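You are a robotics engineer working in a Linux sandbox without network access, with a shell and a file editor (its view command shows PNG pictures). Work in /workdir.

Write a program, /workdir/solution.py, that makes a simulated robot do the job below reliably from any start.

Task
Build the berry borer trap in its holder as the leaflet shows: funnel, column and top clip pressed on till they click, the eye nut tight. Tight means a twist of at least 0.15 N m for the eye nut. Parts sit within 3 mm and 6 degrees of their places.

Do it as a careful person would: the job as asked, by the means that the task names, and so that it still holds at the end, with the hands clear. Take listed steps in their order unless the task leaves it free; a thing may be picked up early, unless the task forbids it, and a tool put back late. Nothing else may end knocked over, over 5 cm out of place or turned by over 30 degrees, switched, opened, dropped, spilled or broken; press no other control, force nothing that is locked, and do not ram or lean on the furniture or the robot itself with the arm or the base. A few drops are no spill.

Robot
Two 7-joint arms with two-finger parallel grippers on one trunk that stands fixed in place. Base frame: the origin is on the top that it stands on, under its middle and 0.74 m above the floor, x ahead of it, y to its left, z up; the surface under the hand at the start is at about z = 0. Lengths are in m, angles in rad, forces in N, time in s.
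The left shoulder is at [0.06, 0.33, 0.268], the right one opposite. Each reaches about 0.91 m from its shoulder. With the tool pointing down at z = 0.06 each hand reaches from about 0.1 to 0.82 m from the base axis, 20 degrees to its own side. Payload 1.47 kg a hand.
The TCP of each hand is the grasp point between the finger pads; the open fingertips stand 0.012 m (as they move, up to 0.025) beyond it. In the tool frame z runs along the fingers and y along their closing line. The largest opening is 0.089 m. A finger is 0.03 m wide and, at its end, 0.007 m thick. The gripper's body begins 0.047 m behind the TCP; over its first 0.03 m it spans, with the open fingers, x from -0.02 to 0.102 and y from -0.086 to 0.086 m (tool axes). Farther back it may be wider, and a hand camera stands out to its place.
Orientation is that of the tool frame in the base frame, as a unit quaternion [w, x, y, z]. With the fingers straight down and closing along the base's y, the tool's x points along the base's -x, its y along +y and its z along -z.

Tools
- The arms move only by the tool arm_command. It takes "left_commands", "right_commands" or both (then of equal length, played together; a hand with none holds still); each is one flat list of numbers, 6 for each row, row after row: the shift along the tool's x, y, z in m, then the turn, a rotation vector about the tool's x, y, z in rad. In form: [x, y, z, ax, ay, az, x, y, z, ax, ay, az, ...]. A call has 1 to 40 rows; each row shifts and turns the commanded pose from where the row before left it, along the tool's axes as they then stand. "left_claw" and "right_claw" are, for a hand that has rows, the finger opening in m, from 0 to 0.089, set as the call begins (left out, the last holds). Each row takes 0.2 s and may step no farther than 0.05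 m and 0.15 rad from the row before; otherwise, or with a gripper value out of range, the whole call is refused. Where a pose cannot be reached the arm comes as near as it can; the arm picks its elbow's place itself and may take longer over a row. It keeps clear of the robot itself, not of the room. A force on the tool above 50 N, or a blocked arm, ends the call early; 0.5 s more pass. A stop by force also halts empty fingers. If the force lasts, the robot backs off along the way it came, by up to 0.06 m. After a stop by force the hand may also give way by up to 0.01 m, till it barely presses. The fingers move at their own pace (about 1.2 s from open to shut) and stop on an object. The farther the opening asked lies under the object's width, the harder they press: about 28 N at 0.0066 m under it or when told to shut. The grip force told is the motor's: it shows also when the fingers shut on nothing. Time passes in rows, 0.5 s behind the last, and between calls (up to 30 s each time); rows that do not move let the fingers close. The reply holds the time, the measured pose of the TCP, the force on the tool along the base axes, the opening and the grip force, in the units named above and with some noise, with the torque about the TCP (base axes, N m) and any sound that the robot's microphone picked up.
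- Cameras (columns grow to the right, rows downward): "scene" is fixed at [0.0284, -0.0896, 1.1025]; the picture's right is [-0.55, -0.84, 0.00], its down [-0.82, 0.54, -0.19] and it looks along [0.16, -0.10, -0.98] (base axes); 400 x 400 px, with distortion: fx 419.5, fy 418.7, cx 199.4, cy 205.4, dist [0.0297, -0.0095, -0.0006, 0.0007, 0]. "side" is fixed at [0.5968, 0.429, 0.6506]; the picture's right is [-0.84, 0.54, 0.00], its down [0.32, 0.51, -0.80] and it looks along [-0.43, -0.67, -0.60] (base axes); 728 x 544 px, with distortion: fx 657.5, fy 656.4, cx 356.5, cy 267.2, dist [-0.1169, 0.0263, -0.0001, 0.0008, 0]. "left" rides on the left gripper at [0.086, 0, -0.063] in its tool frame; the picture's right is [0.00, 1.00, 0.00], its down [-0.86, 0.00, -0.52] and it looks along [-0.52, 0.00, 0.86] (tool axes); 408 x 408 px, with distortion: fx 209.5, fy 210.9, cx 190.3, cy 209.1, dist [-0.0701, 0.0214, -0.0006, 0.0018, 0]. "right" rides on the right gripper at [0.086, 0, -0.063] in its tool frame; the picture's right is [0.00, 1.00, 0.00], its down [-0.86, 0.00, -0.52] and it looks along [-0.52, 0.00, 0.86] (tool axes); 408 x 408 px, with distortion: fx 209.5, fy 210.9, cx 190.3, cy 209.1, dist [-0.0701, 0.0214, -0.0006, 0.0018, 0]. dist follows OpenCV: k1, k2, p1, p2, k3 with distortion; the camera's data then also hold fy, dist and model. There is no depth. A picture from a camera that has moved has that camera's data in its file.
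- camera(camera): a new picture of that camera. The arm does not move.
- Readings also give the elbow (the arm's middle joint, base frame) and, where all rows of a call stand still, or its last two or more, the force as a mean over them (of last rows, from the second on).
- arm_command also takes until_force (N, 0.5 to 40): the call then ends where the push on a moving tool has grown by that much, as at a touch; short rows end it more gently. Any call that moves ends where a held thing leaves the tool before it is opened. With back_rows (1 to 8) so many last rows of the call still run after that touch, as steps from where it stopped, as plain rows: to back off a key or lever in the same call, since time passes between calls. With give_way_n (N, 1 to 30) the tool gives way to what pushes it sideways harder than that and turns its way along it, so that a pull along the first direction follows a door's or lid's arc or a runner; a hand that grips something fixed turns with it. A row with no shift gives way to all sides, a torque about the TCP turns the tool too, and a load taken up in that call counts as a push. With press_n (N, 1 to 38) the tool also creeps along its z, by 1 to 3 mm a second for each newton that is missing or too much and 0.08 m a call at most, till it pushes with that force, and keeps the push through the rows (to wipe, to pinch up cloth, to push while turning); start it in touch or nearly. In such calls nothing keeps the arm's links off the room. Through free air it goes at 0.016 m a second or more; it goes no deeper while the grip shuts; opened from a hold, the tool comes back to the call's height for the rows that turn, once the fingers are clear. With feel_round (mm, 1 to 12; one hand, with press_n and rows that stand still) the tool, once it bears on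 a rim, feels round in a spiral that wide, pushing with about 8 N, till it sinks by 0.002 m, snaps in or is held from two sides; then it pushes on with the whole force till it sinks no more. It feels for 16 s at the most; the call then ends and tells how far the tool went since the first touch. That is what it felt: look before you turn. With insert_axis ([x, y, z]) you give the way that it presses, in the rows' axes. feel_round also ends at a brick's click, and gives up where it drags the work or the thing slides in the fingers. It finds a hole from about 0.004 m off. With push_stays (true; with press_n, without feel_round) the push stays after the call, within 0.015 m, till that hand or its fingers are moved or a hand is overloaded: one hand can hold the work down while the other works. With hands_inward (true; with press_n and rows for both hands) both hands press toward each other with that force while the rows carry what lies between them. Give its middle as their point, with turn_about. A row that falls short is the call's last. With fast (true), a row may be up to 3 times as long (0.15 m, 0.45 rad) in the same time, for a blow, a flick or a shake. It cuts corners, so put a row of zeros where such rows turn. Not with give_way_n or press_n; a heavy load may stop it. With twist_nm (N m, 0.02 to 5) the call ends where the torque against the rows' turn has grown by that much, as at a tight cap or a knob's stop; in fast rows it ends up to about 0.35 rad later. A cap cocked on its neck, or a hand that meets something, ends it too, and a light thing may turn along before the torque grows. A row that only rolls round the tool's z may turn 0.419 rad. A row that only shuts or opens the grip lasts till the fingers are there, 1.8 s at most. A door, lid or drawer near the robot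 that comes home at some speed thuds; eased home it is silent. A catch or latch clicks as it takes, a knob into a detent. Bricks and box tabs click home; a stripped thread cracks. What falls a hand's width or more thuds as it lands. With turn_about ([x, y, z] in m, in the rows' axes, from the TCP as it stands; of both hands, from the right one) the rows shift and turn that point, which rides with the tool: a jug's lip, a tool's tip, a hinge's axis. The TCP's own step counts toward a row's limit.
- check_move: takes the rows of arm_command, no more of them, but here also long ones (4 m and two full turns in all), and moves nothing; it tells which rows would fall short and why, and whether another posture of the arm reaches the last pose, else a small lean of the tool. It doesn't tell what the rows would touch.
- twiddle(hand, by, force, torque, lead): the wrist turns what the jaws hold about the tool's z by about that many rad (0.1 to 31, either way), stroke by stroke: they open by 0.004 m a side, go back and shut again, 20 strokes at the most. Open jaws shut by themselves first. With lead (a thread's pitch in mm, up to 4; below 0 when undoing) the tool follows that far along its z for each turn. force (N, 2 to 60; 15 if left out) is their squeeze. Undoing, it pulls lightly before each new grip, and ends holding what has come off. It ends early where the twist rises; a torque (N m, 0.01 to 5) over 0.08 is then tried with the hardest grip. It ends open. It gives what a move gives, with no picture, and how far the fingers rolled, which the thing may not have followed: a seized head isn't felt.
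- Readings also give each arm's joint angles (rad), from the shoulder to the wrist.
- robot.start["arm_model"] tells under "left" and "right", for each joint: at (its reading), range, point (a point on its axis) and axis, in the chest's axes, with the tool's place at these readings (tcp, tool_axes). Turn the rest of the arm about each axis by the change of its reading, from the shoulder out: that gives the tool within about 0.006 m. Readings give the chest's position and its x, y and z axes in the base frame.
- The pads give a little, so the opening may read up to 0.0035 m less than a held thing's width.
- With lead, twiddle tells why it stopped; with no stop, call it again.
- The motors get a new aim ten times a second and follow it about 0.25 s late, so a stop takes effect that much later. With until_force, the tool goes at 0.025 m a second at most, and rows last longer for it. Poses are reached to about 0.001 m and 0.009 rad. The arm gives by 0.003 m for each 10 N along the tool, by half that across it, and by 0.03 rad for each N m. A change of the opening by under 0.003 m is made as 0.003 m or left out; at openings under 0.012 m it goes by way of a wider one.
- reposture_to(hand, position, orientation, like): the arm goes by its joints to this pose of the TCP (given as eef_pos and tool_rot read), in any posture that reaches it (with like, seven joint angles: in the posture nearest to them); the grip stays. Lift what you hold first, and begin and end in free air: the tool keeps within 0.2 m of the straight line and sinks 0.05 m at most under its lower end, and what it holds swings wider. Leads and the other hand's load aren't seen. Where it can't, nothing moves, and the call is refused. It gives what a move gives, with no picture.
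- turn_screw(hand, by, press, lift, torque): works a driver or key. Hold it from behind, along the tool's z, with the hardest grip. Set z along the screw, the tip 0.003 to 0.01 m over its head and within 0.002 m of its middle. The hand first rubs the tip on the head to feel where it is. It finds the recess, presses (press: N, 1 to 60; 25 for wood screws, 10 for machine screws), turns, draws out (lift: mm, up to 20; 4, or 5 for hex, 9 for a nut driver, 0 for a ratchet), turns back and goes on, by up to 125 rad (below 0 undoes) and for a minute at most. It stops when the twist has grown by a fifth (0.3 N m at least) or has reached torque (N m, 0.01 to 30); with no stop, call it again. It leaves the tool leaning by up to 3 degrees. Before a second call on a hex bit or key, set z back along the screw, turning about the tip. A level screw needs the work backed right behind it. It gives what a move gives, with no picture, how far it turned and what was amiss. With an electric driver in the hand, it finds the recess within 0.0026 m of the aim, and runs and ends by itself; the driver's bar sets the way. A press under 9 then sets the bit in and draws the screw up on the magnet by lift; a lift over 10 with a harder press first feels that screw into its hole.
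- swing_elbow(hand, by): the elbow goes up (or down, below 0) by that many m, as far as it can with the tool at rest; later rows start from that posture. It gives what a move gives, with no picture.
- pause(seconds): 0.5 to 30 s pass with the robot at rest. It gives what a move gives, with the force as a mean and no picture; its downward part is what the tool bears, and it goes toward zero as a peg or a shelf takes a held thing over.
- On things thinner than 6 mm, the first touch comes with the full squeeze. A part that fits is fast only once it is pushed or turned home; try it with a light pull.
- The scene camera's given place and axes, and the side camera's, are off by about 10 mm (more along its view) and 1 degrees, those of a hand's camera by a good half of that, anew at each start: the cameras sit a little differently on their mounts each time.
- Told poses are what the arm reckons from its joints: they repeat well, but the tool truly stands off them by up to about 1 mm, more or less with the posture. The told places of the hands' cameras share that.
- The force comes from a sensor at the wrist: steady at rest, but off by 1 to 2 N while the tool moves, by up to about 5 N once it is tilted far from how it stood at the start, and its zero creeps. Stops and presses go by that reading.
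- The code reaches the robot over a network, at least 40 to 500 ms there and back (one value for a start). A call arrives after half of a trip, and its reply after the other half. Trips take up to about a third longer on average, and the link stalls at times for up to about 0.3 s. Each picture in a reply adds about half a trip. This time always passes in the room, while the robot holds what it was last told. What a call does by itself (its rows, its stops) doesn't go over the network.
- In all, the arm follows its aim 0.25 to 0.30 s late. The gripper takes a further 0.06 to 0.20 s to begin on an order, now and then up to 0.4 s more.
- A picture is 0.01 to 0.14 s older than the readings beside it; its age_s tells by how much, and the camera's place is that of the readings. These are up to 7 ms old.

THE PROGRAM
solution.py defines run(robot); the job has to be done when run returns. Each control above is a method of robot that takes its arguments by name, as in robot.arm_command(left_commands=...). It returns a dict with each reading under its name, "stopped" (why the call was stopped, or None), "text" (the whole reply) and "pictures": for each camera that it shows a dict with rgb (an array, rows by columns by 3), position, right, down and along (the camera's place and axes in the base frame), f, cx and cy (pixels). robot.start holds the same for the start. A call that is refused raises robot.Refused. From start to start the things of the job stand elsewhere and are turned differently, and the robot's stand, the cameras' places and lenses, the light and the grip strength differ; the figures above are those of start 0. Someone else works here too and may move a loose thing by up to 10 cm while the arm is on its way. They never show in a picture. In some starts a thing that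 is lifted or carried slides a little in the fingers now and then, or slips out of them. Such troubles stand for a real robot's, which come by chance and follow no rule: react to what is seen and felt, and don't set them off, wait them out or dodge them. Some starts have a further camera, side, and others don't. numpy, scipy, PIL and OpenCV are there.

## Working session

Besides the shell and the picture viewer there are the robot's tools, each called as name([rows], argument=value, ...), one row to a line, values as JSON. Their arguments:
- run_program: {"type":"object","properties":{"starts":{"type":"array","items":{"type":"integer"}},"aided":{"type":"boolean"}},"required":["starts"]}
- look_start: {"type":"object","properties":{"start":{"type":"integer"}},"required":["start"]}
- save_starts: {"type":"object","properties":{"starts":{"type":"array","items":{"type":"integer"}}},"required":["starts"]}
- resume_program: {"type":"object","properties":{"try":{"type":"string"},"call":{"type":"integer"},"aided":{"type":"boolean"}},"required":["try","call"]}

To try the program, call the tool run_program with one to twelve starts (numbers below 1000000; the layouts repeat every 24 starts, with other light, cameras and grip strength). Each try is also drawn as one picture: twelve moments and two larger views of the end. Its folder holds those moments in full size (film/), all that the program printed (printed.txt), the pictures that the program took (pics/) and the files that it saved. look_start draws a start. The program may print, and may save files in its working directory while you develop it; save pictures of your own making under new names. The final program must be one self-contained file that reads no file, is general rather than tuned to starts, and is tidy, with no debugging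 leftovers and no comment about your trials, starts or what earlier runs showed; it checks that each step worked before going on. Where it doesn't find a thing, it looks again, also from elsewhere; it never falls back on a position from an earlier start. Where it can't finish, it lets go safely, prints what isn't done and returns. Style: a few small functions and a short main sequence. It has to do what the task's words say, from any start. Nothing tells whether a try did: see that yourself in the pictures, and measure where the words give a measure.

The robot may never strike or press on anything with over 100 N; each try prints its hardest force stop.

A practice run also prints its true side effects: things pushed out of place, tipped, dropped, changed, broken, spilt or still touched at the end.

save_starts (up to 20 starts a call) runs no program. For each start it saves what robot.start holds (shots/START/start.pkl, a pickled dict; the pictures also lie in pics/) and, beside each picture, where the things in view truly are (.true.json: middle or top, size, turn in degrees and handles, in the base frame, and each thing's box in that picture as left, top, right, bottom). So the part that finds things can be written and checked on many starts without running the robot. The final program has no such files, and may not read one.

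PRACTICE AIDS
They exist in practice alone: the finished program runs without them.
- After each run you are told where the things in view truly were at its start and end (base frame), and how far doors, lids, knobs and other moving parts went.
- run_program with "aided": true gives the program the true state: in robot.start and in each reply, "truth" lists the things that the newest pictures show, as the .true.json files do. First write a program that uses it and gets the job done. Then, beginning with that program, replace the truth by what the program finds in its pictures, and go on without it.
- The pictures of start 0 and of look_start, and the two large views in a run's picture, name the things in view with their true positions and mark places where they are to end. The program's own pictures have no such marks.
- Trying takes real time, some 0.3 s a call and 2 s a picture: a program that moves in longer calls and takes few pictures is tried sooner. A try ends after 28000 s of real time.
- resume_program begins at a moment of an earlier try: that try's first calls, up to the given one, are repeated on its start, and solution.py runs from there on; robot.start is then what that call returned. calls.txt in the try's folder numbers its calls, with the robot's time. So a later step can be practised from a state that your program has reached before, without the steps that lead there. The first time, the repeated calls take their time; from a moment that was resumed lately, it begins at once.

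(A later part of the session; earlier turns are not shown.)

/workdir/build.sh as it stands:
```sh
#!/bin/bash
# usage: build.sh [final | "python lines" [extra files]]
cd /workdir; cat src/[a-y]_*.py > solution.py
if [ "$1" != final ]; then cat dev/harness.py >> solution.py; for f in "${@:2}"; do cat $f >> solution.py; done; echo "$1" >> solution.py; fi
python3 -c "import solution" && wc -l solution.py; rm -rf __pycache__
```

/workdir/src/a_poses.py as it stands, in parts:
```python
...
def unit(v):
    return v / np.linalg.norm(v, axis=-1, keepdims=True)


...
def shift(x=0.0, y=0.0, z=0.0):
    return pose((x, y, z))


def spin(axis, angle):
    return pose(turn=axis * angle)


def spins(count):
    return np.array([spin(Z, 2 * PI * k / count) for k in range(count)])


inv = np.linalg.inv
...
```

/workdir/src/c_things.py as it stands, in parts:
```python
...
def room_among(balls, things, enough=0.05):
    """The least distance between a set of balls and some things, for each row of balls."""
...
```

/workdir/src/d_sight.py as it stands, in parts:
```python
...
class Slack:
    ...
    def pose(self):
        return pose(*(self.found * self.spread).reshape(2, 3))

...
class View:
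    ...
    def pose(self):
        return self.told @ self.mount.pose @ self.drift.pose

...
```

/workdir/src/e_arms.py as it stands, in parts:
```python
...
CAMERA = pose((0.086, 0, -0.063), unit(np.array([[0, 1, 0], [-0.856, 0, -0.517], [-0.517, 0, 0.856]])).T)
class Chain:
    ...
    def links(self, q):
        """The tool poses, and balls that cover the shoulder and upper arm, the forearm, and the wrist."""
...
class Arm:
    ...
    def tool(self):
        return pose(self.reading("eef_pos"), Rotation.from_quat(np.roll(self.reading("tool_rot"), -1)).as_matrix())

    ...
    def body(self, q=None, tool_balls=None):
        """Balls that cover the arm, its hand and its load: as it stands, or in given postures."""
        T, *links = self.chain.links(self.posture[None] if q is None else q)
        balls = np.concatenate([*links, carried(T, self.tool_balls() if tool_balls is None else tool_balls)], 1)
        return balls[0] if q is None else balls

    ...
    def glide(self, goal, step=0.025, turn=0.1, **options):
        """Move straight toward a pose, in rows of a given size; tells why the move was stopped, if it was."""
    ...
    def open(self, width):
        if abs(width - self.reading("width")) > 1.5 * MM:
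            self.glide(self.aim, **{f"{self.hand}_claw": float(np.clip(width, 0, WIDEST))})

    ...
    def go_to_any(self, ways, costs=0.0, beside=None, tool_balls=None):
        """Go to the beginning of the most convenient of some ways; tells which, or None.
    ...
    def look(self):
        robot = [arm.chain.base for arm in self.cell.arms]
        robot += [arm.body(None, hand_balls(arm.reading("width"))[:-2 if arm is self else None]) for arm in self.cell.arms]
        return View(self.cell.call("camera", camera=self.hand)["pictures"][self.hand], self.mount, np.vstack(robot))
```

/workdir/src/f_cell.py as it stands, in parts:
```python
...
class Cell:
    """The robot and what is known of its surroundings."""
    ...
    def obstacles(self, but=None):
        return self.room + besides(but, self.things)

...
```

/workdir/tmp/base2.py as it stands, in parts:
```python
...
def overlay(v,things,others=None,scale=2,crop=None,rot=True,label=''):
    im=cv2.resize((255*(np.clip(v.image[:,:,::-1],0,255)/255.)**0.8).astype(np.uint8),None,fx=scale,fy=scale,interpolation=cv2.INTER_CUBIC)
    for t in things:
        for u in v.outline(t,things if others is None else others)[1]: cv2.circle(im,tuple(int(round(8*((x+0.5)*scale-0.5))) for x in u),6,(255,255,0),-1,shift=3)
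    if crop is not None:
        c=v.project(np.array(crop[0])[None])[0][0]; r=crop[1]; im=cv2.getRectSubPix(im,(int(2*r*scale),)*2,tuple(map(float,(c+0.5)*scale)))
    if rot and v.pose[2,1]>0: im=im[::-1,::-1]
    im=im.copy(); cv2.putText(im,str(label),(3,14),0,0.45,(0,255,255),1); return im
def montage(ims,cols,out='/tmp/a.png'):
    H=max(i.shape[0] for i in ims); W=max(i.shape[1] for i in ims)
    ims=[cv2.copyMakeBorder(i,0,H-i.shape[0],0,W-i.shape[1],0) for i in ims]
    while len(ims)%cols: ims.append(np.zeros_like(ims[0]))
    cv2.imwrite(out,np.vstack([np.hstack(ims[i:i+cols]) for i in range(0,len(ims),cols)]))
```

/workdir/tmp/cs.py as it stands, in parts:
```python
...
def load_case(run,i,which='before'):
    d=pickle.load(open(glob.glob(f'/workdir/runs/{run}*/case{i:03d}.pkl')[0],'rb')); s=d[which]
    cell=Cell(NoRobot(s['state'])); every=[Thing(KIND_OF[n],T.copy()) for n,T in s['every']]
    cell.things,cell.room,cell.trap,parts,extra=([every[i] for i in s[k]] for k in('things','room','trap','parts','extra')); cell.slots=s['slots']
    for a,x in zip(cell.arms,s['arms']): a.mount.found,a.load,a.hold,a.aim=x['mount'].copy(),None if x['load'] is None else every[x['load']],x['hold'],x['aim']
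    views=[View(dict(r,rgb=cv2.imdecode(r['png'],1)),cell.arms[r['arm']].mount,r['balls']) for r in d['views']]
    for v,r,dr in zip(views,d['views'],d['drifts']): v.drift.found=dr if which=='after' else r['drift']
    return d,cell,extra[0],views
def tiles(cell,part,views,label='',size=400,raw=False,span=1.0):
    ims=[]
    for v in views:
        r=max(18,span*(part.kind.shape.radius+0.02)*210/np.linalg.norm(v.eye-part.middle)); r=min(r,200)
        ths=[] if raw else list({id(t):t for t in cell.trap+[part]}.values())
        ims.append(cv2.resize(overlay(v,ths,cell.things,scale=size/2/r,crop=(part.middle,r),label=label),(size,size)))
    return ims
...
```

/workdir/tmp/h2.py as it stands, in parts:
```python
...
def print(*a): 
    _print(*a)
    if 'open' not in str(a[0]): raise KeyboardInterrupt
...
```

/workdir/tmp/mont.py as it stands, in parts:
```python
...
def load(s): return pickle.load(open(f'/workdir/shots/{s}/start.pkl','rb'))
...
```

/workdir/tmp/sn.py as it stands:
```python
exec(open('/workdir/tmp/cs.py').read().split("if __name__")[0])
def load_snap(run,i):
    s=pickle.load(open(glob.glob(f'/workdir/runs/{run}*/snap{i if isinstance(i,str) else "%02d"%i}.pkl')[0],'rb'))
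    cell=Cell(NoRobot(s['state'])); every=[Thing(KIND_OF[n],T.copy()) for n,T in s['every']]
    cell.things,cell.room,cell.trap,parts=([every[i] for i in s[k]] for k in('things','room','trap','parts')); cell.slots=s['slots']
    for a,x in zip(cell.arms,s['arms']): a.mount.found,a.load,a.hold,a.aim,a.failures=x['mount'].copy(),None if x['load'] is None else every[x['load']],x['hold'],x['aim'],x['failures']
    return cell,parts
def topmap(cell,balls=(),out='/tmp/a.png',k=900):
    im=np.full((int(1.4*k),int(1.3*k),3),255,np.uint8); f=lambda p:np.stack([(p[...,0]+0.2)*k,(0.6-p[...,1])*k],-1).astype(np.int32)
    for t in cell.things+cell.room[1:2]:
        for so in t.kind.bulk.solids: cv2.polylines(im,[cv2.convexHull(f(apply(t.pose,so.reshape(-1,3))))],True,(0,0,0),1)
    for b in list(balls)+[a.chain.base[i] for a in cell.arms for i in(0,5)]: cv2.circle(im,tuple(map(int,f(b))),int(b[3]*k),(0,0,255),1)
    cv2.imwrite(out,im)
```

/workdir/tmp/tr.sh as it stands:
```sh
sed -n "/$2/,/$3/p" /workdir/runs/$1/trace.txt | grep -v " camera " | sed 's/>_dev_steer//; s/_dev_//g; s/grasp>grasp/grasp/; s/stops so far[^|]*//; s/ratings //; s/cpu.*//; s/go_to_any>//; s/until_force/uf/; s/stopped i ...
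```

```bash
cd /workdir; bash tmp/tr.sh 031_start117 "CASE 16" "CASE 22"; grep -B2 "leant" runs/031_start117/trace.txt | cut -c1-420; tail -3 runs/031_start117/printed.txt; ls runs/031_start117/film
```

```text
   CASE 16 again column: True [0.42] moved [0.1, -0.0, -0.1] turned [-0.0, -0.0, 0.0] 
146 arm_co R pick>grasp>move {'rows': '1:[0.1, 0.2, 14.2][-0.0, 0.0, -0.1]'} t272 p[716.2, -192.7, 88.8] w49.9 F[0.1, 0.0, -0.4] 
147 arm_co R pick>grasp>touch {'uf': 6, 'rows': '12:[-0.1, -0.1, 56.2][-0.0, 0.0, -0.1]'} t275 p[715.9, -192.1, 32.3] w49.9 F[-0.6, 0.2, -0.5] 
148 arm_co R pick>grasp>open {'right_claw': 0.0} t277 p[715.9, -192.1, 32.4] w36.1 F[-0.3, 0.3, -0.5] 
149 arm_co R pick {'rows': '4:[0.1, -0.1, -79.9][0.0, 0.0, 0.2]'} t279 p[715.8, -192.4, 112.0] w36.1 F[0.2, 0.2, -0.9] 
150 repost R present>go  t281 p[675.8, -129.2, 142.1] w0.0 F[-0.4, 0.0, -0.1] stopped (right hand): the held thing left the tool; the commanded pose is now the measured one
!! the column is not where it was
151 arm_co R back_off {'uf': 10, 'rows': '12:[23.7, -13.3, -53.5][0.0, 0.0, 0.0]'} t285 p[675.6, -129.5, 202.4] w0.0 F[-0.2, 0.0, -0.5] 
152 repost R seek>look_round>look_at>go  t286 p[609.1, -232.0, 204.3] w0.0 F[-0.1, -0.5, -0.6] 
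154 repost R seek>look_round>look_at>go  t290 p[560.6, -182.7, 204.2] w0.0 F[0.1, 0.2, -0.8] 
156 repost R seek>look_round>look_at>go  t292 p[555.8, -236.3, 178.4] w0.0 F[-0.2, 0.0, -0.5] 
   CASE 17 SIGHT column 0.43 at [666.0, -192.0, 17.0] lean 90 spots 1 
158 repost R seek>look_round>look_at>go  t301 p[588.8, -231.8, 100.9] w0.0 F[-0.2, -0.2, -0.5] 
160 repost R seek>look_round>look_at>go  t304 p[582.4, -216.9, 101.5] w0.0 F[0.0, -0.1, -0.8] 
162 repost R seek>look_round>look_at>go  t308 p[666.7, -167.2, 136.5] w0.0 F[-0.3, -0.1, -0.3] 
   CASE 18 SIGHT column 0.45 at [667.0, -193.0, 17.0] lean 90 spots 1 
164 arm_co R pick>open {'right_claw': 0.0237} t320 p[666.6, -167.1, 135.9] w24.0 F[-0.2, -0.4, -0.3] 
165 repost R pick>go  t322 p[666.0, -269.9, 92.8] w24.0 F[-0.2, -0.1, -1.0] 
   CASE 19 again column: True [0.35] moved [-0.4, -0.2, -0.0] turned [-0.0, -0.1, -0.0] 
167 arm_co R pick>grasp>move {'rows': '1:[-0.3, -0.0, 13.8][-0.1, 0.1, 0.1]'} t324 p[664.9, -260.5, 82.7] w24.0 F[0.0, -0.2, -0.3] 
168 arm_co R pick>grasp>touch {'uf': 6, 'rows': '12:[-0.0, -0.1, 55.9][-0.0, 0.1, 0.0]'} t327 p[658.4, -221.3, 42.7] w24.0 F[-0.1, -0.3, -0.6] 
169 arm_co R pick>grasp>open {'right_claw': 0.0} t328 p[658.7, -221.3, 43.0] w17.6 F[0.0, 0.5, 0.3] 
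170 arm_co R pick>grasp>open {'right_claw': 0.0237} t329 p[658.7, -221.3, 42.9] w23.1 F[-0.2, 0.0, -0.6] 
171 arm_co R pick>grasp {'rows': '3:[-0.2, -0.3, -70.3][-0.1, -0.1, -0.1]'} t330 p[665.5, -269.4, 92.5] w23.1 F[-0.1, 0.1, -0.9] 
!! the right hand got no hold of the column
172 repost R pick>go  t338 p[666.5, -270.2, 93.6] w23.1 F[0.2, 0.1, -0.3] 
   CASE 20 again column: True [0.28] moved [-0.1, 0.6, 0.1] turned [-0.1, -0.2, -0.1] 
174 arm_co R pick>grasp>move {'rows': '1:[0.4, 0.5, 14.5][0.1, -0.1, 0.1]'} t339 p[663.9, -260.0, 82.9] w23.1 F[0.0, -0.2, -0.5] 
175 arm_co R pick>grasp>touch {'uf': 6, 'rows': '12:[-0.1, 0.2, 55.9][-0.0, -0.1, -0.1]'} t342 p[658.0, -220.7, 43.1] w23.1 F[-0.2, 0.0, -0.5] 
176 arm_co R pick>grasp>open {'right_claw': 0.0} t344 p[657.7, -220.5, 42.7] w17.6 F[0.0, -0.3, 0.1] 
177 arm_co R pick>grasp>open {'right_claw': 0.0237} t345 p[657.7, -220.5, 42.6] w23.5 F[-0.1, -0.2, -0.5] 
178 arm_co R pick>grasp {'rows': '3:[-0.1, 0.2, -70.5][-0.0, 0.0, 0.0]'} t346 p[665.5, -269.3, 93.2] w23.5 F[0.1, 0.5, -0.3] 
!! the right hand got no hold of the column
179 repost R pick>go  t351 p[662.5, -170.4, 106.2] w23.5 F[0.1, 0.3, -0.5] 
180 repost R pick>go  t353 p[641.9, -119.1, 92.8] w23.5 F[0.0, 0.0, -1.1] 
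   CASE 21 again column: False [0.05] moved [-4.4, 8.8, -0.0] turned [113.1, 114.2, -0.1] 
!! the column is not where it was
182 arm_co R back_off {'uf': 10, 'rows': '13:[0.2, 42.6, -42.4][0.0, 0.0, 0.1]'} t357 p[641.3, -119.0, 153.1] w23.5 F[0.3, 0.0, -0.7] 
183 repost R seek>look_round>look_at>go  t359 p[651.0, -67.0, 204.0] w23.5 F[0.2, 0.1, -0.6] 
185 repost R seek>look_round>look_at>go  t360 p[711.9, -204.3, 229.7] w23.1 F[-0.1, -0.5, -0.4] heard: thud, thud
187 repost R seek>look_round>look_at>go  t363 p[682.3, -233.5, 228.8] w23.1 F[0.3, 0.0, 0.0] 
   CASE 22 SIGHT column 0.03 at [633.0, -192.0, 225.0] lean 39 spots 1 
   CASE 66 SIGHT column 0.17 at [263.0, 542.0, 42.0] lean 0 spots 5 cpu 33
384 repost L seek>look_round>look_at>go>_dev_steer  t1231 p[365.8, 104.5, 272.6] w88.9 F[0.4, -0.3, 0.6] 
385 repost L seek>look_round>look_at>go>_dev_steer  t1232 p[369.0, 240.6, 258.8] w88.9 F[0.6, -0.2, 0.5] the left forearm leant on something, up to 50 N | hardest press of base, trunk or arm so far: 45 N | stops so far: 1 | stopped (left hand): the arm was blocked; the commanded pose is now the measured one
!! the left arm was stopped on its way (stopped (left hand): the arm was blocked; the commanded pose is now the measured one)
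386 repost R seek>look_round>look_at>go>_dev_steer  t1234 p[650.0, -301.0, 203.6] w23.1 F[-0.8, -0.4, -0.5] the left forearm leant on something, up to 28 N | hardest press of base, trunk or arm so far: 45 N | stops so far: 1
387 camera R seek>look_round>look_at>look  
388 repost R seek>look_round>look_at>go>_dev_steer  t1238 p[586.3, -274.9, 203.7] w23.1 F[-0.6, -0.6, -0.5] the left forearm leant on something, up to 21 N | hardest press of base, trunk or arm so far: 45 N | stops so far: 1
389 camera R seek>look_round>look_at>look  
390 repost R seek>look_round>look_at>go>_dev_steer  t1239 p[603.4, -325.9, 179.0] w23.1 F[-0.8, -0.4, -0.4] the left forearm leant on something, up to 25 N | hardest press of base, trunk or arm so far: 45 N | stops so far: 1
391 camera R seek>look_round>look_at>look  
   CASE 67 SIGHT column 0.24 at [577.0, -450.0, 85.0] lean 129 spots 1 cpu 5
392 repost R seek>look_round>look_at>go>_dev_steer  t1247 p[559.6, -433.5, 204.1] w23.1 F[-0.2, -1.0, -0.3] the left forearm leant on something, up to 22 N | hardest press of base, trunk or arm so far: 45 N | stops so far: 1
393 camera R seek>look_round>look_at>look  
394 repost R seek>look_round>look_at>go>_dev_steer  t1250 p[593.3, -433.4, 204.8] w23.1 F[-0.1, -0.7, 0.0] the left forearm leant on something, up to 22 N | hardest press of base, trunk or arm so far: 45 N | stops so far: 1
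395 camera R seek>look_round>look_at>look  
396 repost R seek>look_round>look_at>go>_dev_steer  t1252 p[575.8, -426.8, 204.6] w23.1 F[-0.6, -0.9, 0.2] the left forearm leant on something, up to 21 N | hardest press of base, trunk or arm so far: 45 N | stops so far: 1
--
   CASE 68 SIGHT column 0.03 at [589.0, -420.0, 18.0] lean 90 spots 1 cpu 9
   CASE 69 SIGHT column 0.05 at [427.0, -366.0, 18.0] lean 90 spots 3 cpu 16
398 repost R seek>look_round>look_at>go>_dev_steer  t1280 p[534.4, -292.7, 204.5] w23.1 F[-0.3, -0.8, -0.5] the left forearm leant on something, up to 22 N | hardest press of base, trunk or arm so far: 45 N | stops so far: 1
399 camera R seek>look_round>look_at>look  
400 repost R seek>look_round>look_at>go>_dev_steer  t1282 p[538.5, -141.3, 228.9] w23.1 F[-0.4, -0.7, -0.5] the left forearm leant on something, up to 22 N | hardest press of base, trunk or arm so far: 45 N | stops so far: 1
401 camera R seek>look_round>look_at>look  
402 repost R seek>look_round>look_at>go>_dev_steer  t1284 p[554.0, -180.3, 228.8] w23.1 F[-0.9, -0.5, -0.3] the left forearm leant on something, up to 23 N | hardest press of base, trunk or arm so far: 45 N | stops so far: 1
403 camera R seek>look_round>look_at>look  
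   CASE 70 SIGHT column 0.12 at [500.0, -350.0, 147.0] lean 37 spots 1 cpu 6
404 repost R seek>look_round>look_at>go_to_any>make_room>retire>go>_dev_steer  t1293 p[270.7, -542.6, 350.5] w23.1 F[-0.5, -0.7, -0.3] the left forearm leant on something, up to 26 N | hardest press of base, trunk or arm so far: 45 N | stops so far: 1
405 repost L seek>look_round>look_at>go>_dev_steer  t1296 p[458.9, -273.2, 232.2] w88.9 F[0.6, -0.4, 0.5] the left forearm leant on something, up to 19 N | hardest press of base, trunk or arm so far: 45 N | stops so far: 1
--
430 camera R seek>look_round>look_at>look  
431 repost L seek>look_round>look_at>go_to_any>make_room>retire>go>_dev_steer  t1413 p[251.9, -195.6, 145.1] w88.9 F[0.2, -0.4, 0.6] hardest press of base, trunk or arm so far: 45 N | stops so far: 1
432 repost L seek>look_round>look_at>go_to_any>make_room>retire>go>_dev_steer  t1416 p[337.1, 221.2, 321.2] w88.9 F[0.9, -0.5, 1.0] the left forearm leant on something, up to 44 N | hardest press of base, trunk or arm so far: 45 N | stops so far: 2 | stopped (left hand): the arm was blocked (forearm on something outside); the commanded pose is now the measured one
the column is nowhere to be seen
the left hand got no hold of the column
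Stopped: the column could not be handled. Not done: column, vane, vane, vane, vane, lure vial, top clip, rain roof, eye nut.
00_0s.png
01_47s.png
02_117s.png
03_166s.png
04_267s.png
05_381s.png
06_690s.png
07_994s.png
08_1280s.png
09_1522s.png
10_1894s.png
11_2155s.png
```

View /workdir/runs/031_start117/film.png

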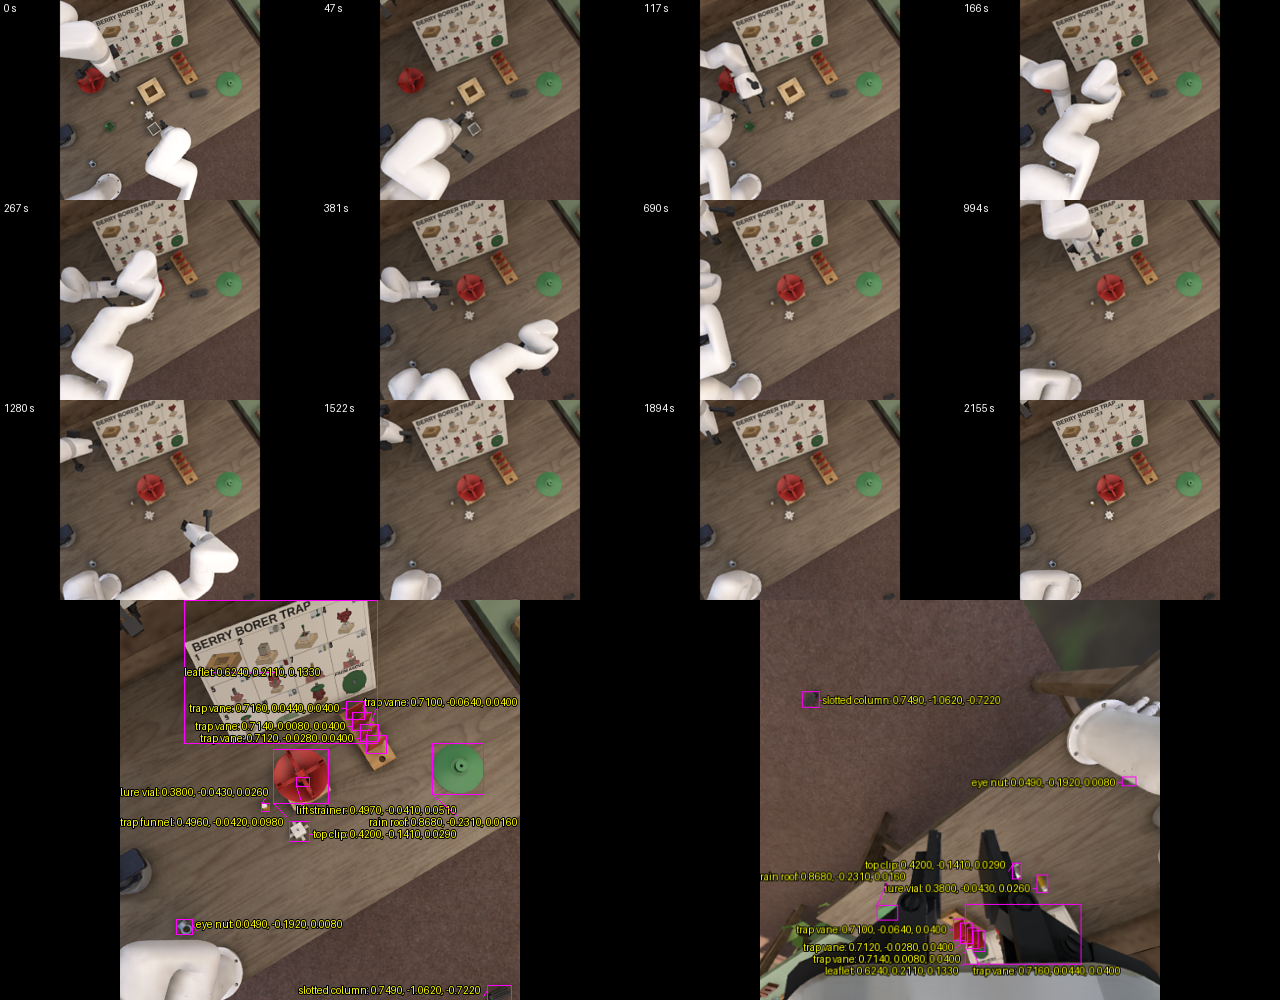

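```bash
cd /workdir; export OMP_NUM_THREADS=1 OPENBLAS_NUM_THREADS=1; cat > tmp/j1.py <<'E'
exec(open('/workdir/tmp/sn.py').read())
ims=[]
for i in (19,20):
    d,cell,part,views=load_case('031_start117',i,'after')
    ims+=tiles(cell,part,views[-3:],str(i),size=330,raw=True)+tiles(cell,part,views[-3:],str(i),size=330)
for i in (21,22):
    d,cell,part,views=load_case('031_start117',i,'after')
    ims+=[cv2.resize(overlay(v,[],scale=1,label=str(i)),(330,330)) for v in views[:3]]
montage(ims,4)
E
python3 tmp/j1.py
```

```text
(no output)
```

View /tmp/a.png

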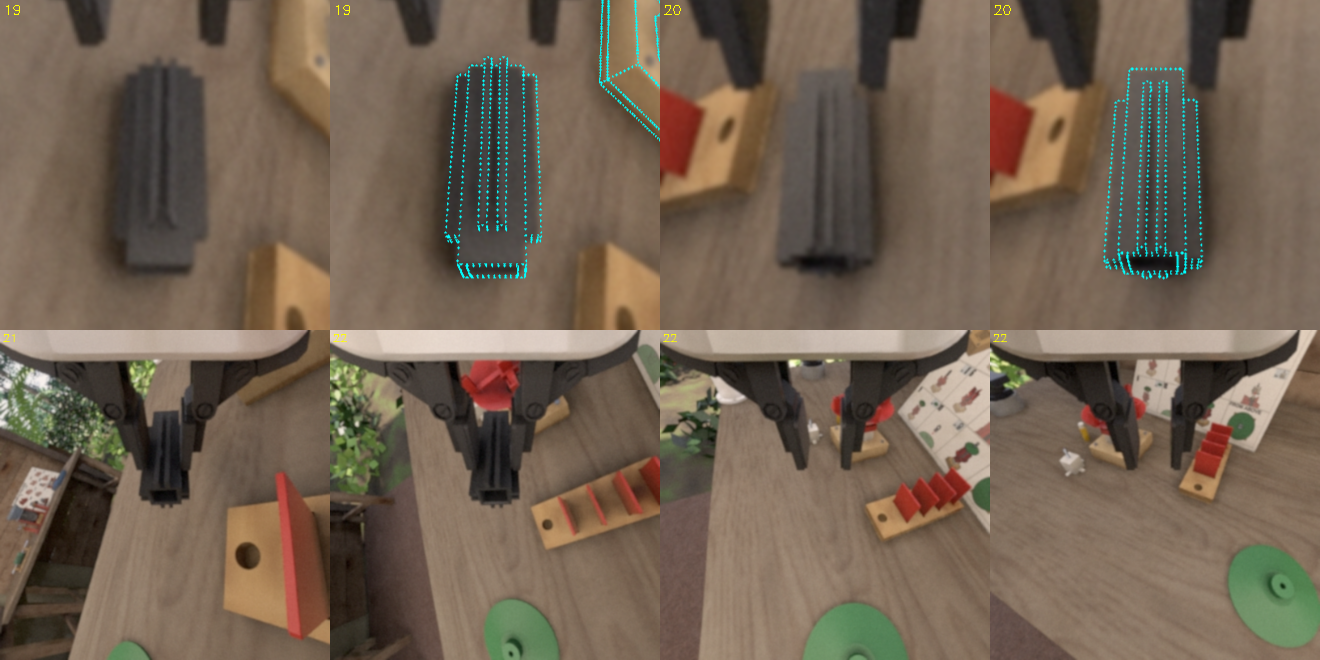

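```bash
cd /workdir; export OMP_NUM_THREADS=1 OPENBLAS_NUM_THREADS=1; cat > tmp/j3.py <<'E'
exec(open('/workdir/tmp/sn.py').read())
cell,_=load_snap('031_start117',3); arm=cell.arms[0]
print([(t.name,t.pose[:3,3].round(3),t.pose[:3,1].round(2)) for t in cell.room])
for l in open('/workdir/runs/031_start117/legs.txt'):
    d=json.loads(l)
    if 'got' in d and np.abs(np.array(d['got'])-d['like']).max()>0.15:
        q=np.array([d[d['hand']],d['got'],d['like']]); print(d['hand'],q.round(2))
        T,up,fo,wr=arm.chain.links(q[1:2]); print(fo[0].round(3),wr[0].round(3))
        for t in cell.obstacles(): 
            r=room_among(np.concatenate([fo,wr],1),[t],0.1)
            if r<0.1: print(t.name,r)
E
python3 tmp/j3.py; ls runs/031_start117/pics | head -3; ls shots/21 shots/21/pics; cat shots/21/pics/*side.json 2>/dev/null | head -c 300; grep -l "leant" runs/*/trace.txt
```

```text
[('bench', array([0., 0., 0.]), array([0., 1., 0.])), ('wall', array([ 0.095,  0.496, -0.001]), array([ 0.19,  0.98, -0.  ]))]
left [[ 0.5  -0.22  0.19  2.53  0.73  1.35 -2.09]
 [ 0.85  0.05  0.2   2.37 -1.25  0.7  -1.1 ]
 [ 1.05  0.05  0.    2.37 -1.24  0.7  -1.1 ]]
[[0.096 0.273 0.558 0.1  ]
 [0.131 0.211 0.506 0.1  ]
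 [0.166 0.15  0.455 0.085]
 [0.2   0.088 0.403 0.08 ]] [[ 0.235  0.026  0.352  0.075]
 [ 0.208 -0.042  0.329  0.055]
 [ 0.25  -0.042  0.286  0.055]]
left [[ 1.    0.21  0.05  2.54  1.05 -0.52  2.65]
 [ 0.78 -0.04  0.07  2.48  1.25  0.87  2.87]
 [ 0.55 -0.04  0.3   2.48  1.25  0.88  2.87]]
[[0.086 0.299 0.563 0.1  ]
 [0.132 0.247 0.51  0.1  ]
 [0.179 0.195 0.457 0.085]
 [0.225 0.142 0.404 0.08 ]] [[0.272 0.09  0.351 0.075]
 [0.34  0.086 0.318 0.055]
 [0.317 0.047 0.279 0.055]]
wall [0.0959]
left [[ 0.38  0.08  0.05  2.3   1.15  0.76  1.13]
 [ 0.41  0.03  0.15  2.7   2.82  0.8   1.87]
 [ 0.57  0.03 -0.    2.7   2.82  0.8   1.87]]
[[0.111 0.299 0.56  0.1  ]
 [0.155 0.27  0.489 0.1  ]
 [0.199 0.242 0.418 0.085]
 [0.243 0.214 0.348 0.08 ]] [[0.287 0.186 0.277 0.075]
 [0.274 0.214 0.208 0.055]
 [0.312 0.173 0.186 0.055]]
wall [0.0917]
leaflet [0.0321]
right [[ 0.21  0.82 -0.01  1.18  0.01  1.15  0.56]
 [ 0.32  0.45 -0.04  1.85  0.5   0.46 -0.34]
 [-0.    0.59  0.07  1.48  1.51  1.39 -1.56]]
[[0.226 0.277 0.509 0.1  ]
 [0.3   0.256 0.467 0.1  ]
 [0.374 0.235 0.425 0.085]
 [0.448 0.214 0.382 0.08 ]] [[0.522 0.192 0.34  0.075]
 [0.592 0.206 0.365 0.055]
 [0.613 0.187 0.312 0.055]]
wall [0.0917]
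leaflet [0.0314]
right [[-0.78 -0.6  -0.    2.23 -0.    1.52  1.57]
 [ 0.06  0.11  0.15  1.9   0.05  1.18  0.97]
 [ 0.2   0.11 -0.    1.9   0.07  1.18  0.96]]
[[0.144 0.317 0.553 0.1  ]
 [0.228 0.299 0.535 0.1  ]
 [0.311 0.281 0.516 0.085]
 [0.395 0.264 0.497 0.08 ]] [[0.479 0.246 0.478 0.075]
 [0.554 0.232 0.477 0.055]
 [0.55  0.228 0.418 0.055]]
wall [0.0673]
leaflet [0.0927]
left [[ 0.26 -0.6   0.    2.23  0.    1.51 -0.01]
 [ 0.95  0.05  0.17  2.46  0.62  1.23  2.55]
 [ 1.12  0.05 -0.    2.46  0.62  1.23  2.54]]
[[0.092 0.271 0.558 0.1  ]
 [0.121 0.211 0.5   0.1  ]
 [0.149 0.151 0.443 0.085]
 [0.178 0.091 0.385 0.08 ]] [[ 0.207  0.032  0.328  0.075]
 [ 0.248 -0.015  0.285  0.055]
 [ 0.207 -0.008  0.241  0.055]]
camera mast [0.0923]
left [[ 0.37  0.05  0.06  1.97 -0.08  1.15 -1.11]
 [ 0.46 -0.03  0.22  2.78  0.93  1.28 -2.79]
 [ 0.67 -0.03 -0.    2.79  0.93  1.28 -2.79]]
[[0.094 0.301 0.562 0.1  ]
 [0.133 0.27  0.49  0.1  ]
 [0.173 0.239 0.418 0.085]
 [0.212 0.208 0.346 0.08 ]] [[0.252 0.177 0.274 0.075]
 [0.296 0.167 0.213 0.055]
 [0.247 0.147 0.184 0.055]]
wall [0.0929]
leaflet [0.0535]
right [[ 0.36  0.22 -0.03  1.74  0.    1.25 -0.06]
 [ 0.38 -0.03 -0.15  2.53 -0.25  1.38  1.81]
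 [ 0.23 -0.02  0.    2.53 -0.25  1.37  1.81]]
[[0.104 0.321 0.562 0.1  ]
 [0.169 0.306 0.505 0.1  ]
 [0.234 0.29  0.448 0.085]
 [0.298 0.275 0.391 0.08 ]] [[0.363 0.259 0.333 0.075]
 [0.418 0.242 0.284 0.055]
 [0.384 0.265 0.241 0.055]]
wall [0.0713]
leaflet [-0.0222]
right [[-0.05  0.08  0.    2.4  -0.18  1.41 -2.18]
 [-0.2  -0.1  -0.15  2.16 -0.08  1.03 -2.28]
 [-0.36 -0.09  0.    2.16 -0.07  1.03 -2.29]]
[[0.082 0.343 0.565 0.1  ]
 [0.161 0.372 0.541 0.1  ]
 [0.24  0.401 0.518 0.085]
 [0.32  0.43  0.494 0.08 ]] [[0.399 0.459 0.471 0.075]
 [0.471 0.482 0.477 0.055]
 [0.473 0.486 0.417 0.055]]
wall [-0.1156]
left [[ 0.47 -0.66  0.39  2.66 -0.52  0.74 -1.58]
 [ 0.36 -0.78  0.25  2.74 -0.52  0.98 -1.48]
 [ 0.17 -1.    0.    2.85 -0.5   1.4  -1.29]]
[[-0.103  0.378  0.513  0.1  ]
 [-0.027  0.336  0.497  0.1  ]
 [ 0.048  0.294  0.482  0.085]
 [ 0.124  0.252  0.466  0.08 ]] [[0.199 0.21  0.451 0.075]
 [0.248 0.152 0.459 0.055]
 [0.277 0.174 0.411 0.055]]
wall [0.0538]
left [[ 1.11  0.92  0.    1.21  0.35  0.15 -0.4 ]
 [ 1.2   0.67  0.16  1.98  0.17 -0.26  0.86]
 [ 1.24  0.66  0.08  1.98 -0.07 -0.26  1.09]]
[[ 0.132  0.12   0.466  0.1  ]
 [ 0.139  0.062  0.401  0.1  ]
 [ 0.147  0.004  0.335  0.085]
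 [ 0.154 -0.054  0.27   0.08 ]] [[ 0.162 -0.112  0.204  0.075]
 [ 0.191 -0.158  0.257  0.055]
 [ 0.199 -0.199  0.213  0.055]]
camera mast [0.0423]
left [[ 0.5   0.27  0.67  2.46 -0.09 -0.28  0.94]
 [ 0.17 -0.76  0.2   2.43  0.05  1.32  1.39]
 [ 0.26 -0.95 -0.    2.41 -0.    1.68  1.57]]
[[-0.104  0.348  0.516  0.1  ]
 [-0.021  0.32   0.526  0.1  ]
 [ 0.062  0.292  0.535  0.085]
 [ 0.144  0.263  0.545  0.08 ]] [[0.227 0.235 0.554 0.075]
 [0.298 0.211 0.568 0.055]
 [0.307 0.214 0.508 0.055]]
wall [0.0833]
right [[ 0.36  0.22 -0.02  1.74  0.    1.25 -0.06]
 [ 0.21  0.07 -0.18  2.45 -0.38  1.31  1.69]
 [ 0.03  0.07  0.    2.45 -0.39  1.32  1.7 ]]
[[0.133 0.324 0.556 0.1  ]
 [0.199 0.323 0.498 0.1  ]
 [0.264 0.322 0.44  0.085]
 [0.33  0.321 0.381 0.08 ]] [[0.395 0.319 0.323 0.075]
 [0.454 0.31  0.275 0.055]
 [0.42  0.333 0.232 0.055]]
wall [0.0425]
leaflet [-0.0489]
right [[ 1.    0.11  0.08  2.55  0.55 -0.43 -0.33]
 [ 0.73 -0.07 -0.1   2.65 -0.38 -0.32  0.26]
 [ 0.89 -0.08 -0.23  2.65 -0.3  -0.31  0.19]]
[[0.087 0.313 0.564 0.1  ]
 [0.137 0.276 0.502 0.1  ]
 [0.187 0.239 0.44  0.085]
 [0.237 0.202 0.378 0.08 ]] [[0.287 0.165 0.316 0.075]
 [0.305 0.119 0.374 0.055]
 [0.337 0.087 0.335 0.055]]
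wall [0.0825]
leaflet [0.0865]
left [[ 0.23 -0.6   0.02  2.23  0.01  1.51  1.56]
 [ 0.75  0.07  0.16  2.28 -0.5   0.22 -0.3 ]
 [ 0.92  0.06 -0.    2.28 -0.48  0.22 -0.31]]
[[0.106 0.275 0.557 0.1  ]
 [0.151 0.216 0.511 0.1  ]
 [0.196 0.156 0.465 0.085]
 [0.241 0.097 0.419 0.08 ]] [[ 0.287  0.037  0.373  0.075]
 [ 0.293 -0.029  0.41   0.055]
 [ 0.318 -0.052  0.361  0.055]]
000_left.json
000_left.png
000_right.json
shots/21:
pics
start.pkl

shots/21/pics:
000_left.json
000_left.png
000_left.true.json
000_right.json
000_right.png
000_right.true.json
000_scene.json
000_scene.png
000_scene.true.json
000_side.json
000_side.png
000_side.true.json
{"position": [1.0598, -0.4378, 0.8608], "right": [0.4514, 0.8923, 0.0], "down": [0.7302, -0.3694, -0.5747], "along": [-0.5128, 0.2594, -0.8183], "f": 553.7, "cx": 356.5, "cy": 267.2, "fy": 552.8, "dist": [-0.1169, 0.0263, -0.0001, 0.0008, 0], "model": "radial", "age_s": 0.077}runs/026_start5/trace.txt
runs/031_start117/trace.txt
```

```bash
cd /workdir; export OMP_NUM_THREADS=1 OPENBLAS_NUM_THREADS=1; grep -m2 "leant" runs/026_start5/trace.txt | cut -c1-300; python3 - <<'E'
import glob,json,numpy as np,cv2
p=np.array([-0.15,0.42,0.5]); out=[]
for f in sorted(glob.glob('/workdir/runs/031_start117/pics/*.json')+glob.glob('/workdir/shots/21/pics/*side.json')):
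    if 'true' in f: continue
    d=json.load(open(f)); v=p-np.array(d['position']); z=v@d['along']
    if z>0.05:
        u,w=d['f']*(v@d['right'])/z+d['cx'],d['f']*(v@d['down'])/z+d['cy']
        if -30<u<2*d['cx']+30 and -30<w<2*d['cy']+30: out.append((np.hypot(u-d['cx'],w-d['cy'])/d['f'],f,u,w,d['down'][2]))
out.sort(); print(len(out)); ims=[]
for _,f,u,w,dz in out[:3]:
    im=cv2.imread(f[:-4]+'png'); cv2.circle(im,(int(u),int(w)),6,(0,0,255),1); im=im[::-1,::-1] if dz>0 else im; ims.append(cv2.resize(im,(int(im.shape[1]*500/im.shape[0]),500))); print(f)
cv2.imwrite('/tmp/a.png',np.hstack(ims))
E
```

```text
264 arm_co R lower {'rows': '5:[15.4, 10.2, 11.4][0.6, -17.3, 0.1]'} t492 p[309.2, -267.9, 212.4] w2.7 F[0.3, -4.6, -1.2] the right wrist leant on something, up to 44 N | hardest press of base, trunk or arm so far: 41 N | stops so far: 11, the hardest at 82 N | stopped in row 3 (right hand): the arm
267 arm_co R lower {'rows': '4:[6.2, 10.2, 9.2][1.0, -8.3, 1.5]'} t494 p[309.8, -268.8, 213.3] w2.7 F[0.8, -3.1, -2.2] the right wrist leant on something, up to 51 N | hardest press of base, trunk or arm so far: 49 N | stops so far: 12, the hardest at 82 N | stopped in row 3 (right hand): the arm wa
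0Traceback (most recent call last):
  File "<stdin>", line 12, in <module>
    return _nx.concatenate(arrs, 1, dtype=dtype, casting=casting)
           ~~~~~~~~~~~~~~~^^^^^^^^^^^^^^^^^^^^^^^^^^^^^^^^^^^^^^^
ValueError: need at least one array to concatenate
```

View /tmp/a.png

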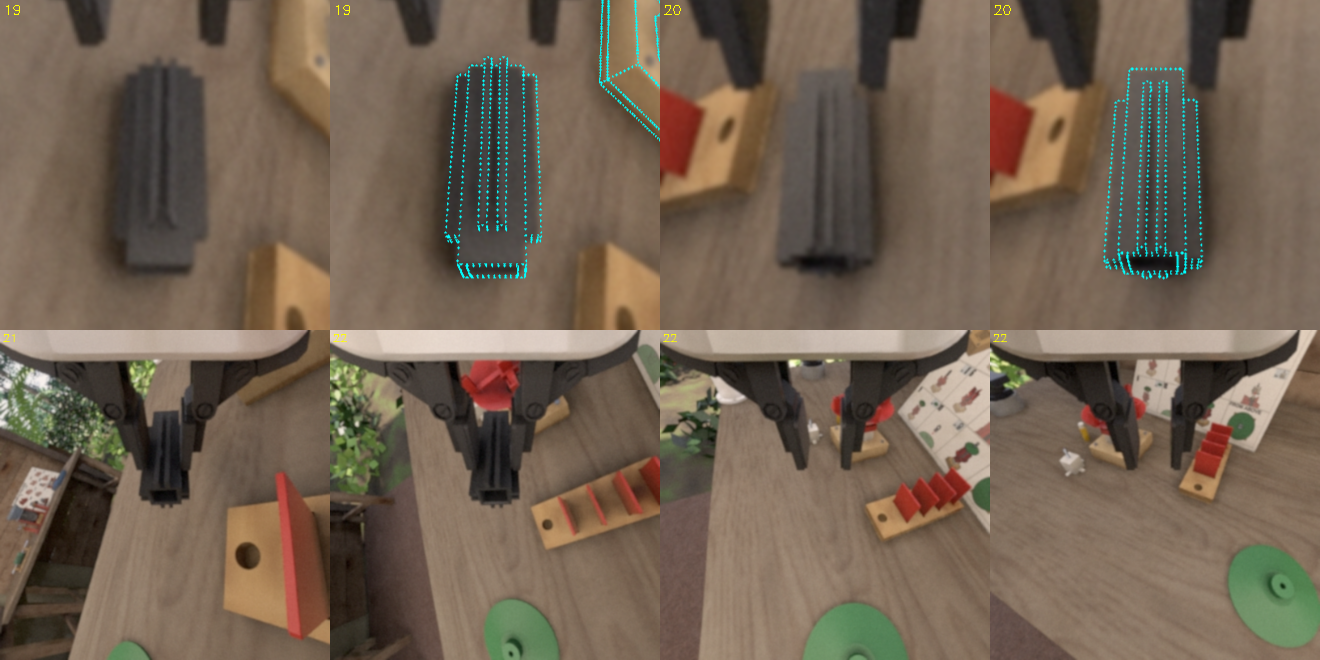

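```bash
cd /workdir; export OMP_NUM_THREADS=1 OPENBLAS_NUM_THREADS=1; ls runs/031_start117/pics | wc -l; python3 - <<'E'
import glob,json,numpy as np,cv2,pickle
p=np.array([-0.15,0.42,0.35]); out={}
for f in sorted(glob.glob('/workdir/runs/031_start117/case*.pkl')+glob.glob('/workdir/runs/*_start21/case*.pkl')):
  for d in pickle.load(open(f,'rb'))['views']:
    v=p-np.array(d['position']); z=v@d['along']
    if z>0.05:
        u,w=d['f']*(v@d['right'])/z+d['cx'],d['f']*(v@d['down'])/z+d['cy']
        if 0<u<408 and 0<w<408: out[f[14:17],d['n']]=(max(abs(u-d['cx']),abs(w-d['cy']))/d['f'],f,u,w,d['down'][2],d['png'])
out=sorted(out.values(),key=lambda x:x[0]); print(len(out)); ims=[]
for _,f,u,w,dz,png in out[:6]:
    im=cv2.imdecode(png,1)[...,::-1].copy(); cv2.circle(im,(int(u),int(w)),6,(0,0,255),1); im=im[::-1,::-1] if dz>0 else im; ims.append(im)
ims+=[ims[0]*0]*(6-len(ims))
cv2.imwrite('/tmp/a.png',np.vstack([np.hstack(ims[:3]),np.hstack(ims[3:])]))
E
```

```text
484
1
```

View /tmp/a.png

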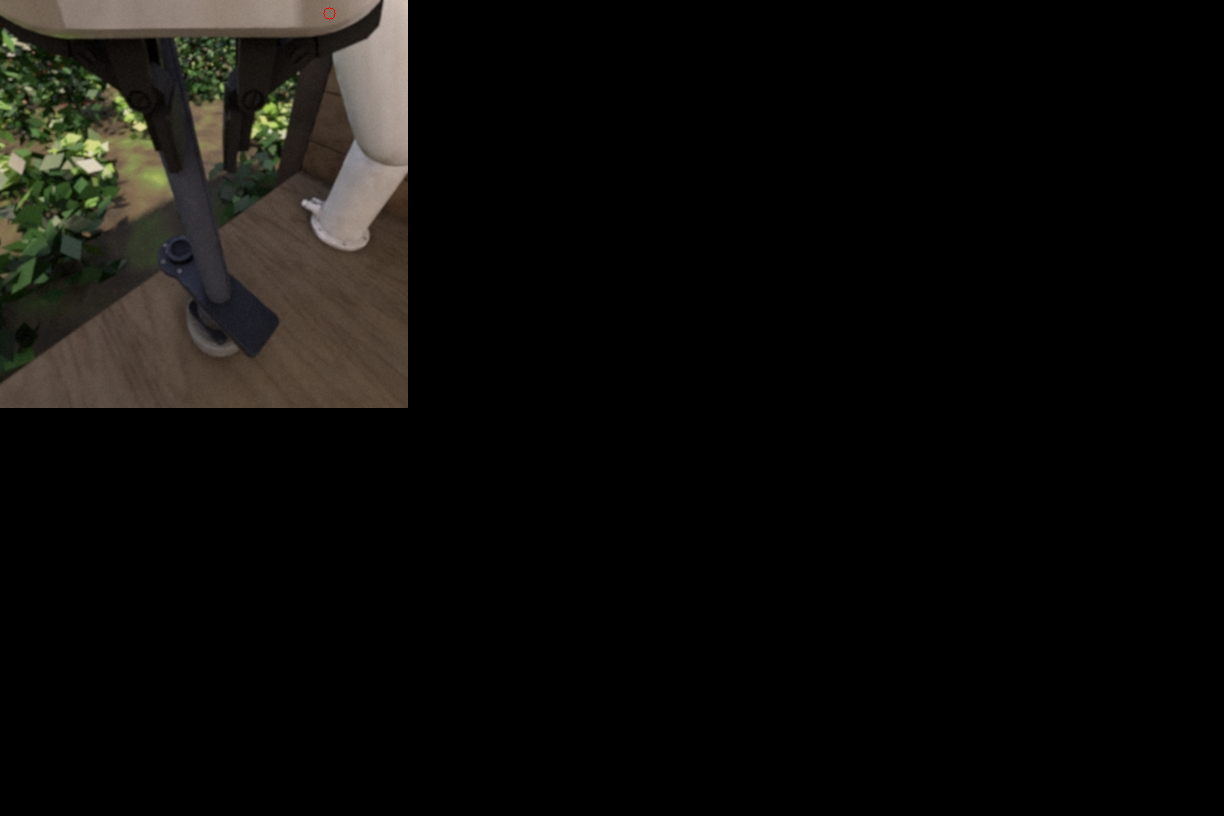

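```bash
cd /workdir; cat > tmp/x_corner.py <<'E'
def _run(robot):
    cell = Cell(robot); L, R = cell.arms
    for arm in cell.arms: arm.glide(shift(z=0.42 - arm.tool[2, 3]) @ arm.aim)
    for eye, target in (((0.3, -0.15, 0.55), (-0.2, 0.4, 0.5)), ((0.3, -0.25, 0.6), (0.4, 0.5, 0.55)), ((0.5, -0.3, 0.55), (-0.3, -0.5, 0.5))):
        eye, target = np.array(eye), np.array(target); z = unit(target - eye); x = unit(np.cross(z, Z))
        T = pose(eye, np.c_[x, np.cross(z, x), z]) @ spins(4) @ spin(X, 0.2) @ inv(CAMERA)
        print(R.go_to_any(T[:, None], np.array([0, 2, 1, 2.]), beside=L.body())); R.look()
E
./build.sh "" tmp/x_corner.py
```

```text
1849 solution.py
```

run_program(starts=[117], aided=true)

```text
start 117: the program ran to its end; ended at 24 s after 35 calls; force stops 0; side effects: none; picture: runs/032_start117/film.png
truly, at the start (base frame, m): catch jar middle [0.404, -0.216, 0.031], turned 92.0 degrees; lift strainer middle [0.215, -0.078, 0.039], turned 106.0 degrees; trap vane middle [0.71, -0.064, 0.04], turned -3.0 degrees; trap vane middle [0.712, -0.028, 0.04], turned -3.0 degrees; trap vane middle [0.714, 0.008, 0.04], turned -3.0 degrees; trap vane middle [0.716, 0.044, 0.04], turned -3.0 degrees; lure vial middle [0.38, -0.043, 0.026], turned 167.0 degrees; rain roof middle [0.868, -0.231, 0.016], turned -103.0 degrees; trap funnel middle [0.265, 0.169, 0.038], turned 79.0 degrees; slotted column middle [0.7, -0.186, 0.018], turned -20.0 degrees; top clip middle [0.42, -0.141, 0.029], turned -92.0 degrees; eye nut middle [0.049, -0.192, 0.008], turned 8.0 degrees; leaflet middle [0.624, 0.211, 0.133], turned -11.0 degrees
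truly, at the end (base frame, m): catch jar middle [0.404, -0.216, 0.031], turned 92.0 degrees; lift strainer middle [0.215, -0.078, 0.039], turned 106.0 degrees; trap vane middle [0.71, -0.064, 0.04], turned -3.0 degrees; trap vane middle [0.712, -0.028, 0.04], turned -3.0 degrees; trap vane middle [0.714, 0.008, 0.04], turned -3.0 degrees; trap vane middle [0.716, 0.044, 0.04], turned -3.0 degrees; lure vial middle [0.38, -0.043, 0.026], turned 167.0 degrees; rain roof middle [0.868, -0.231, 0.016], turned -103.0 degrees; trap funnel middle [0.265, 0.169, 0.038], turned 79.0 degrees; slotted column middle [0.7, -0.186, 0.018], turned -20.0 degrees; top clip middle [0.42, -0.141, 0.029], turned -92.0 degrees; eye nut middle [0.049, -0.192, 0.008], turned 8.0 degrees; leaflet middle [0.624, 0.211, 0.133], turned -11.0 degrees
2
2
3
```

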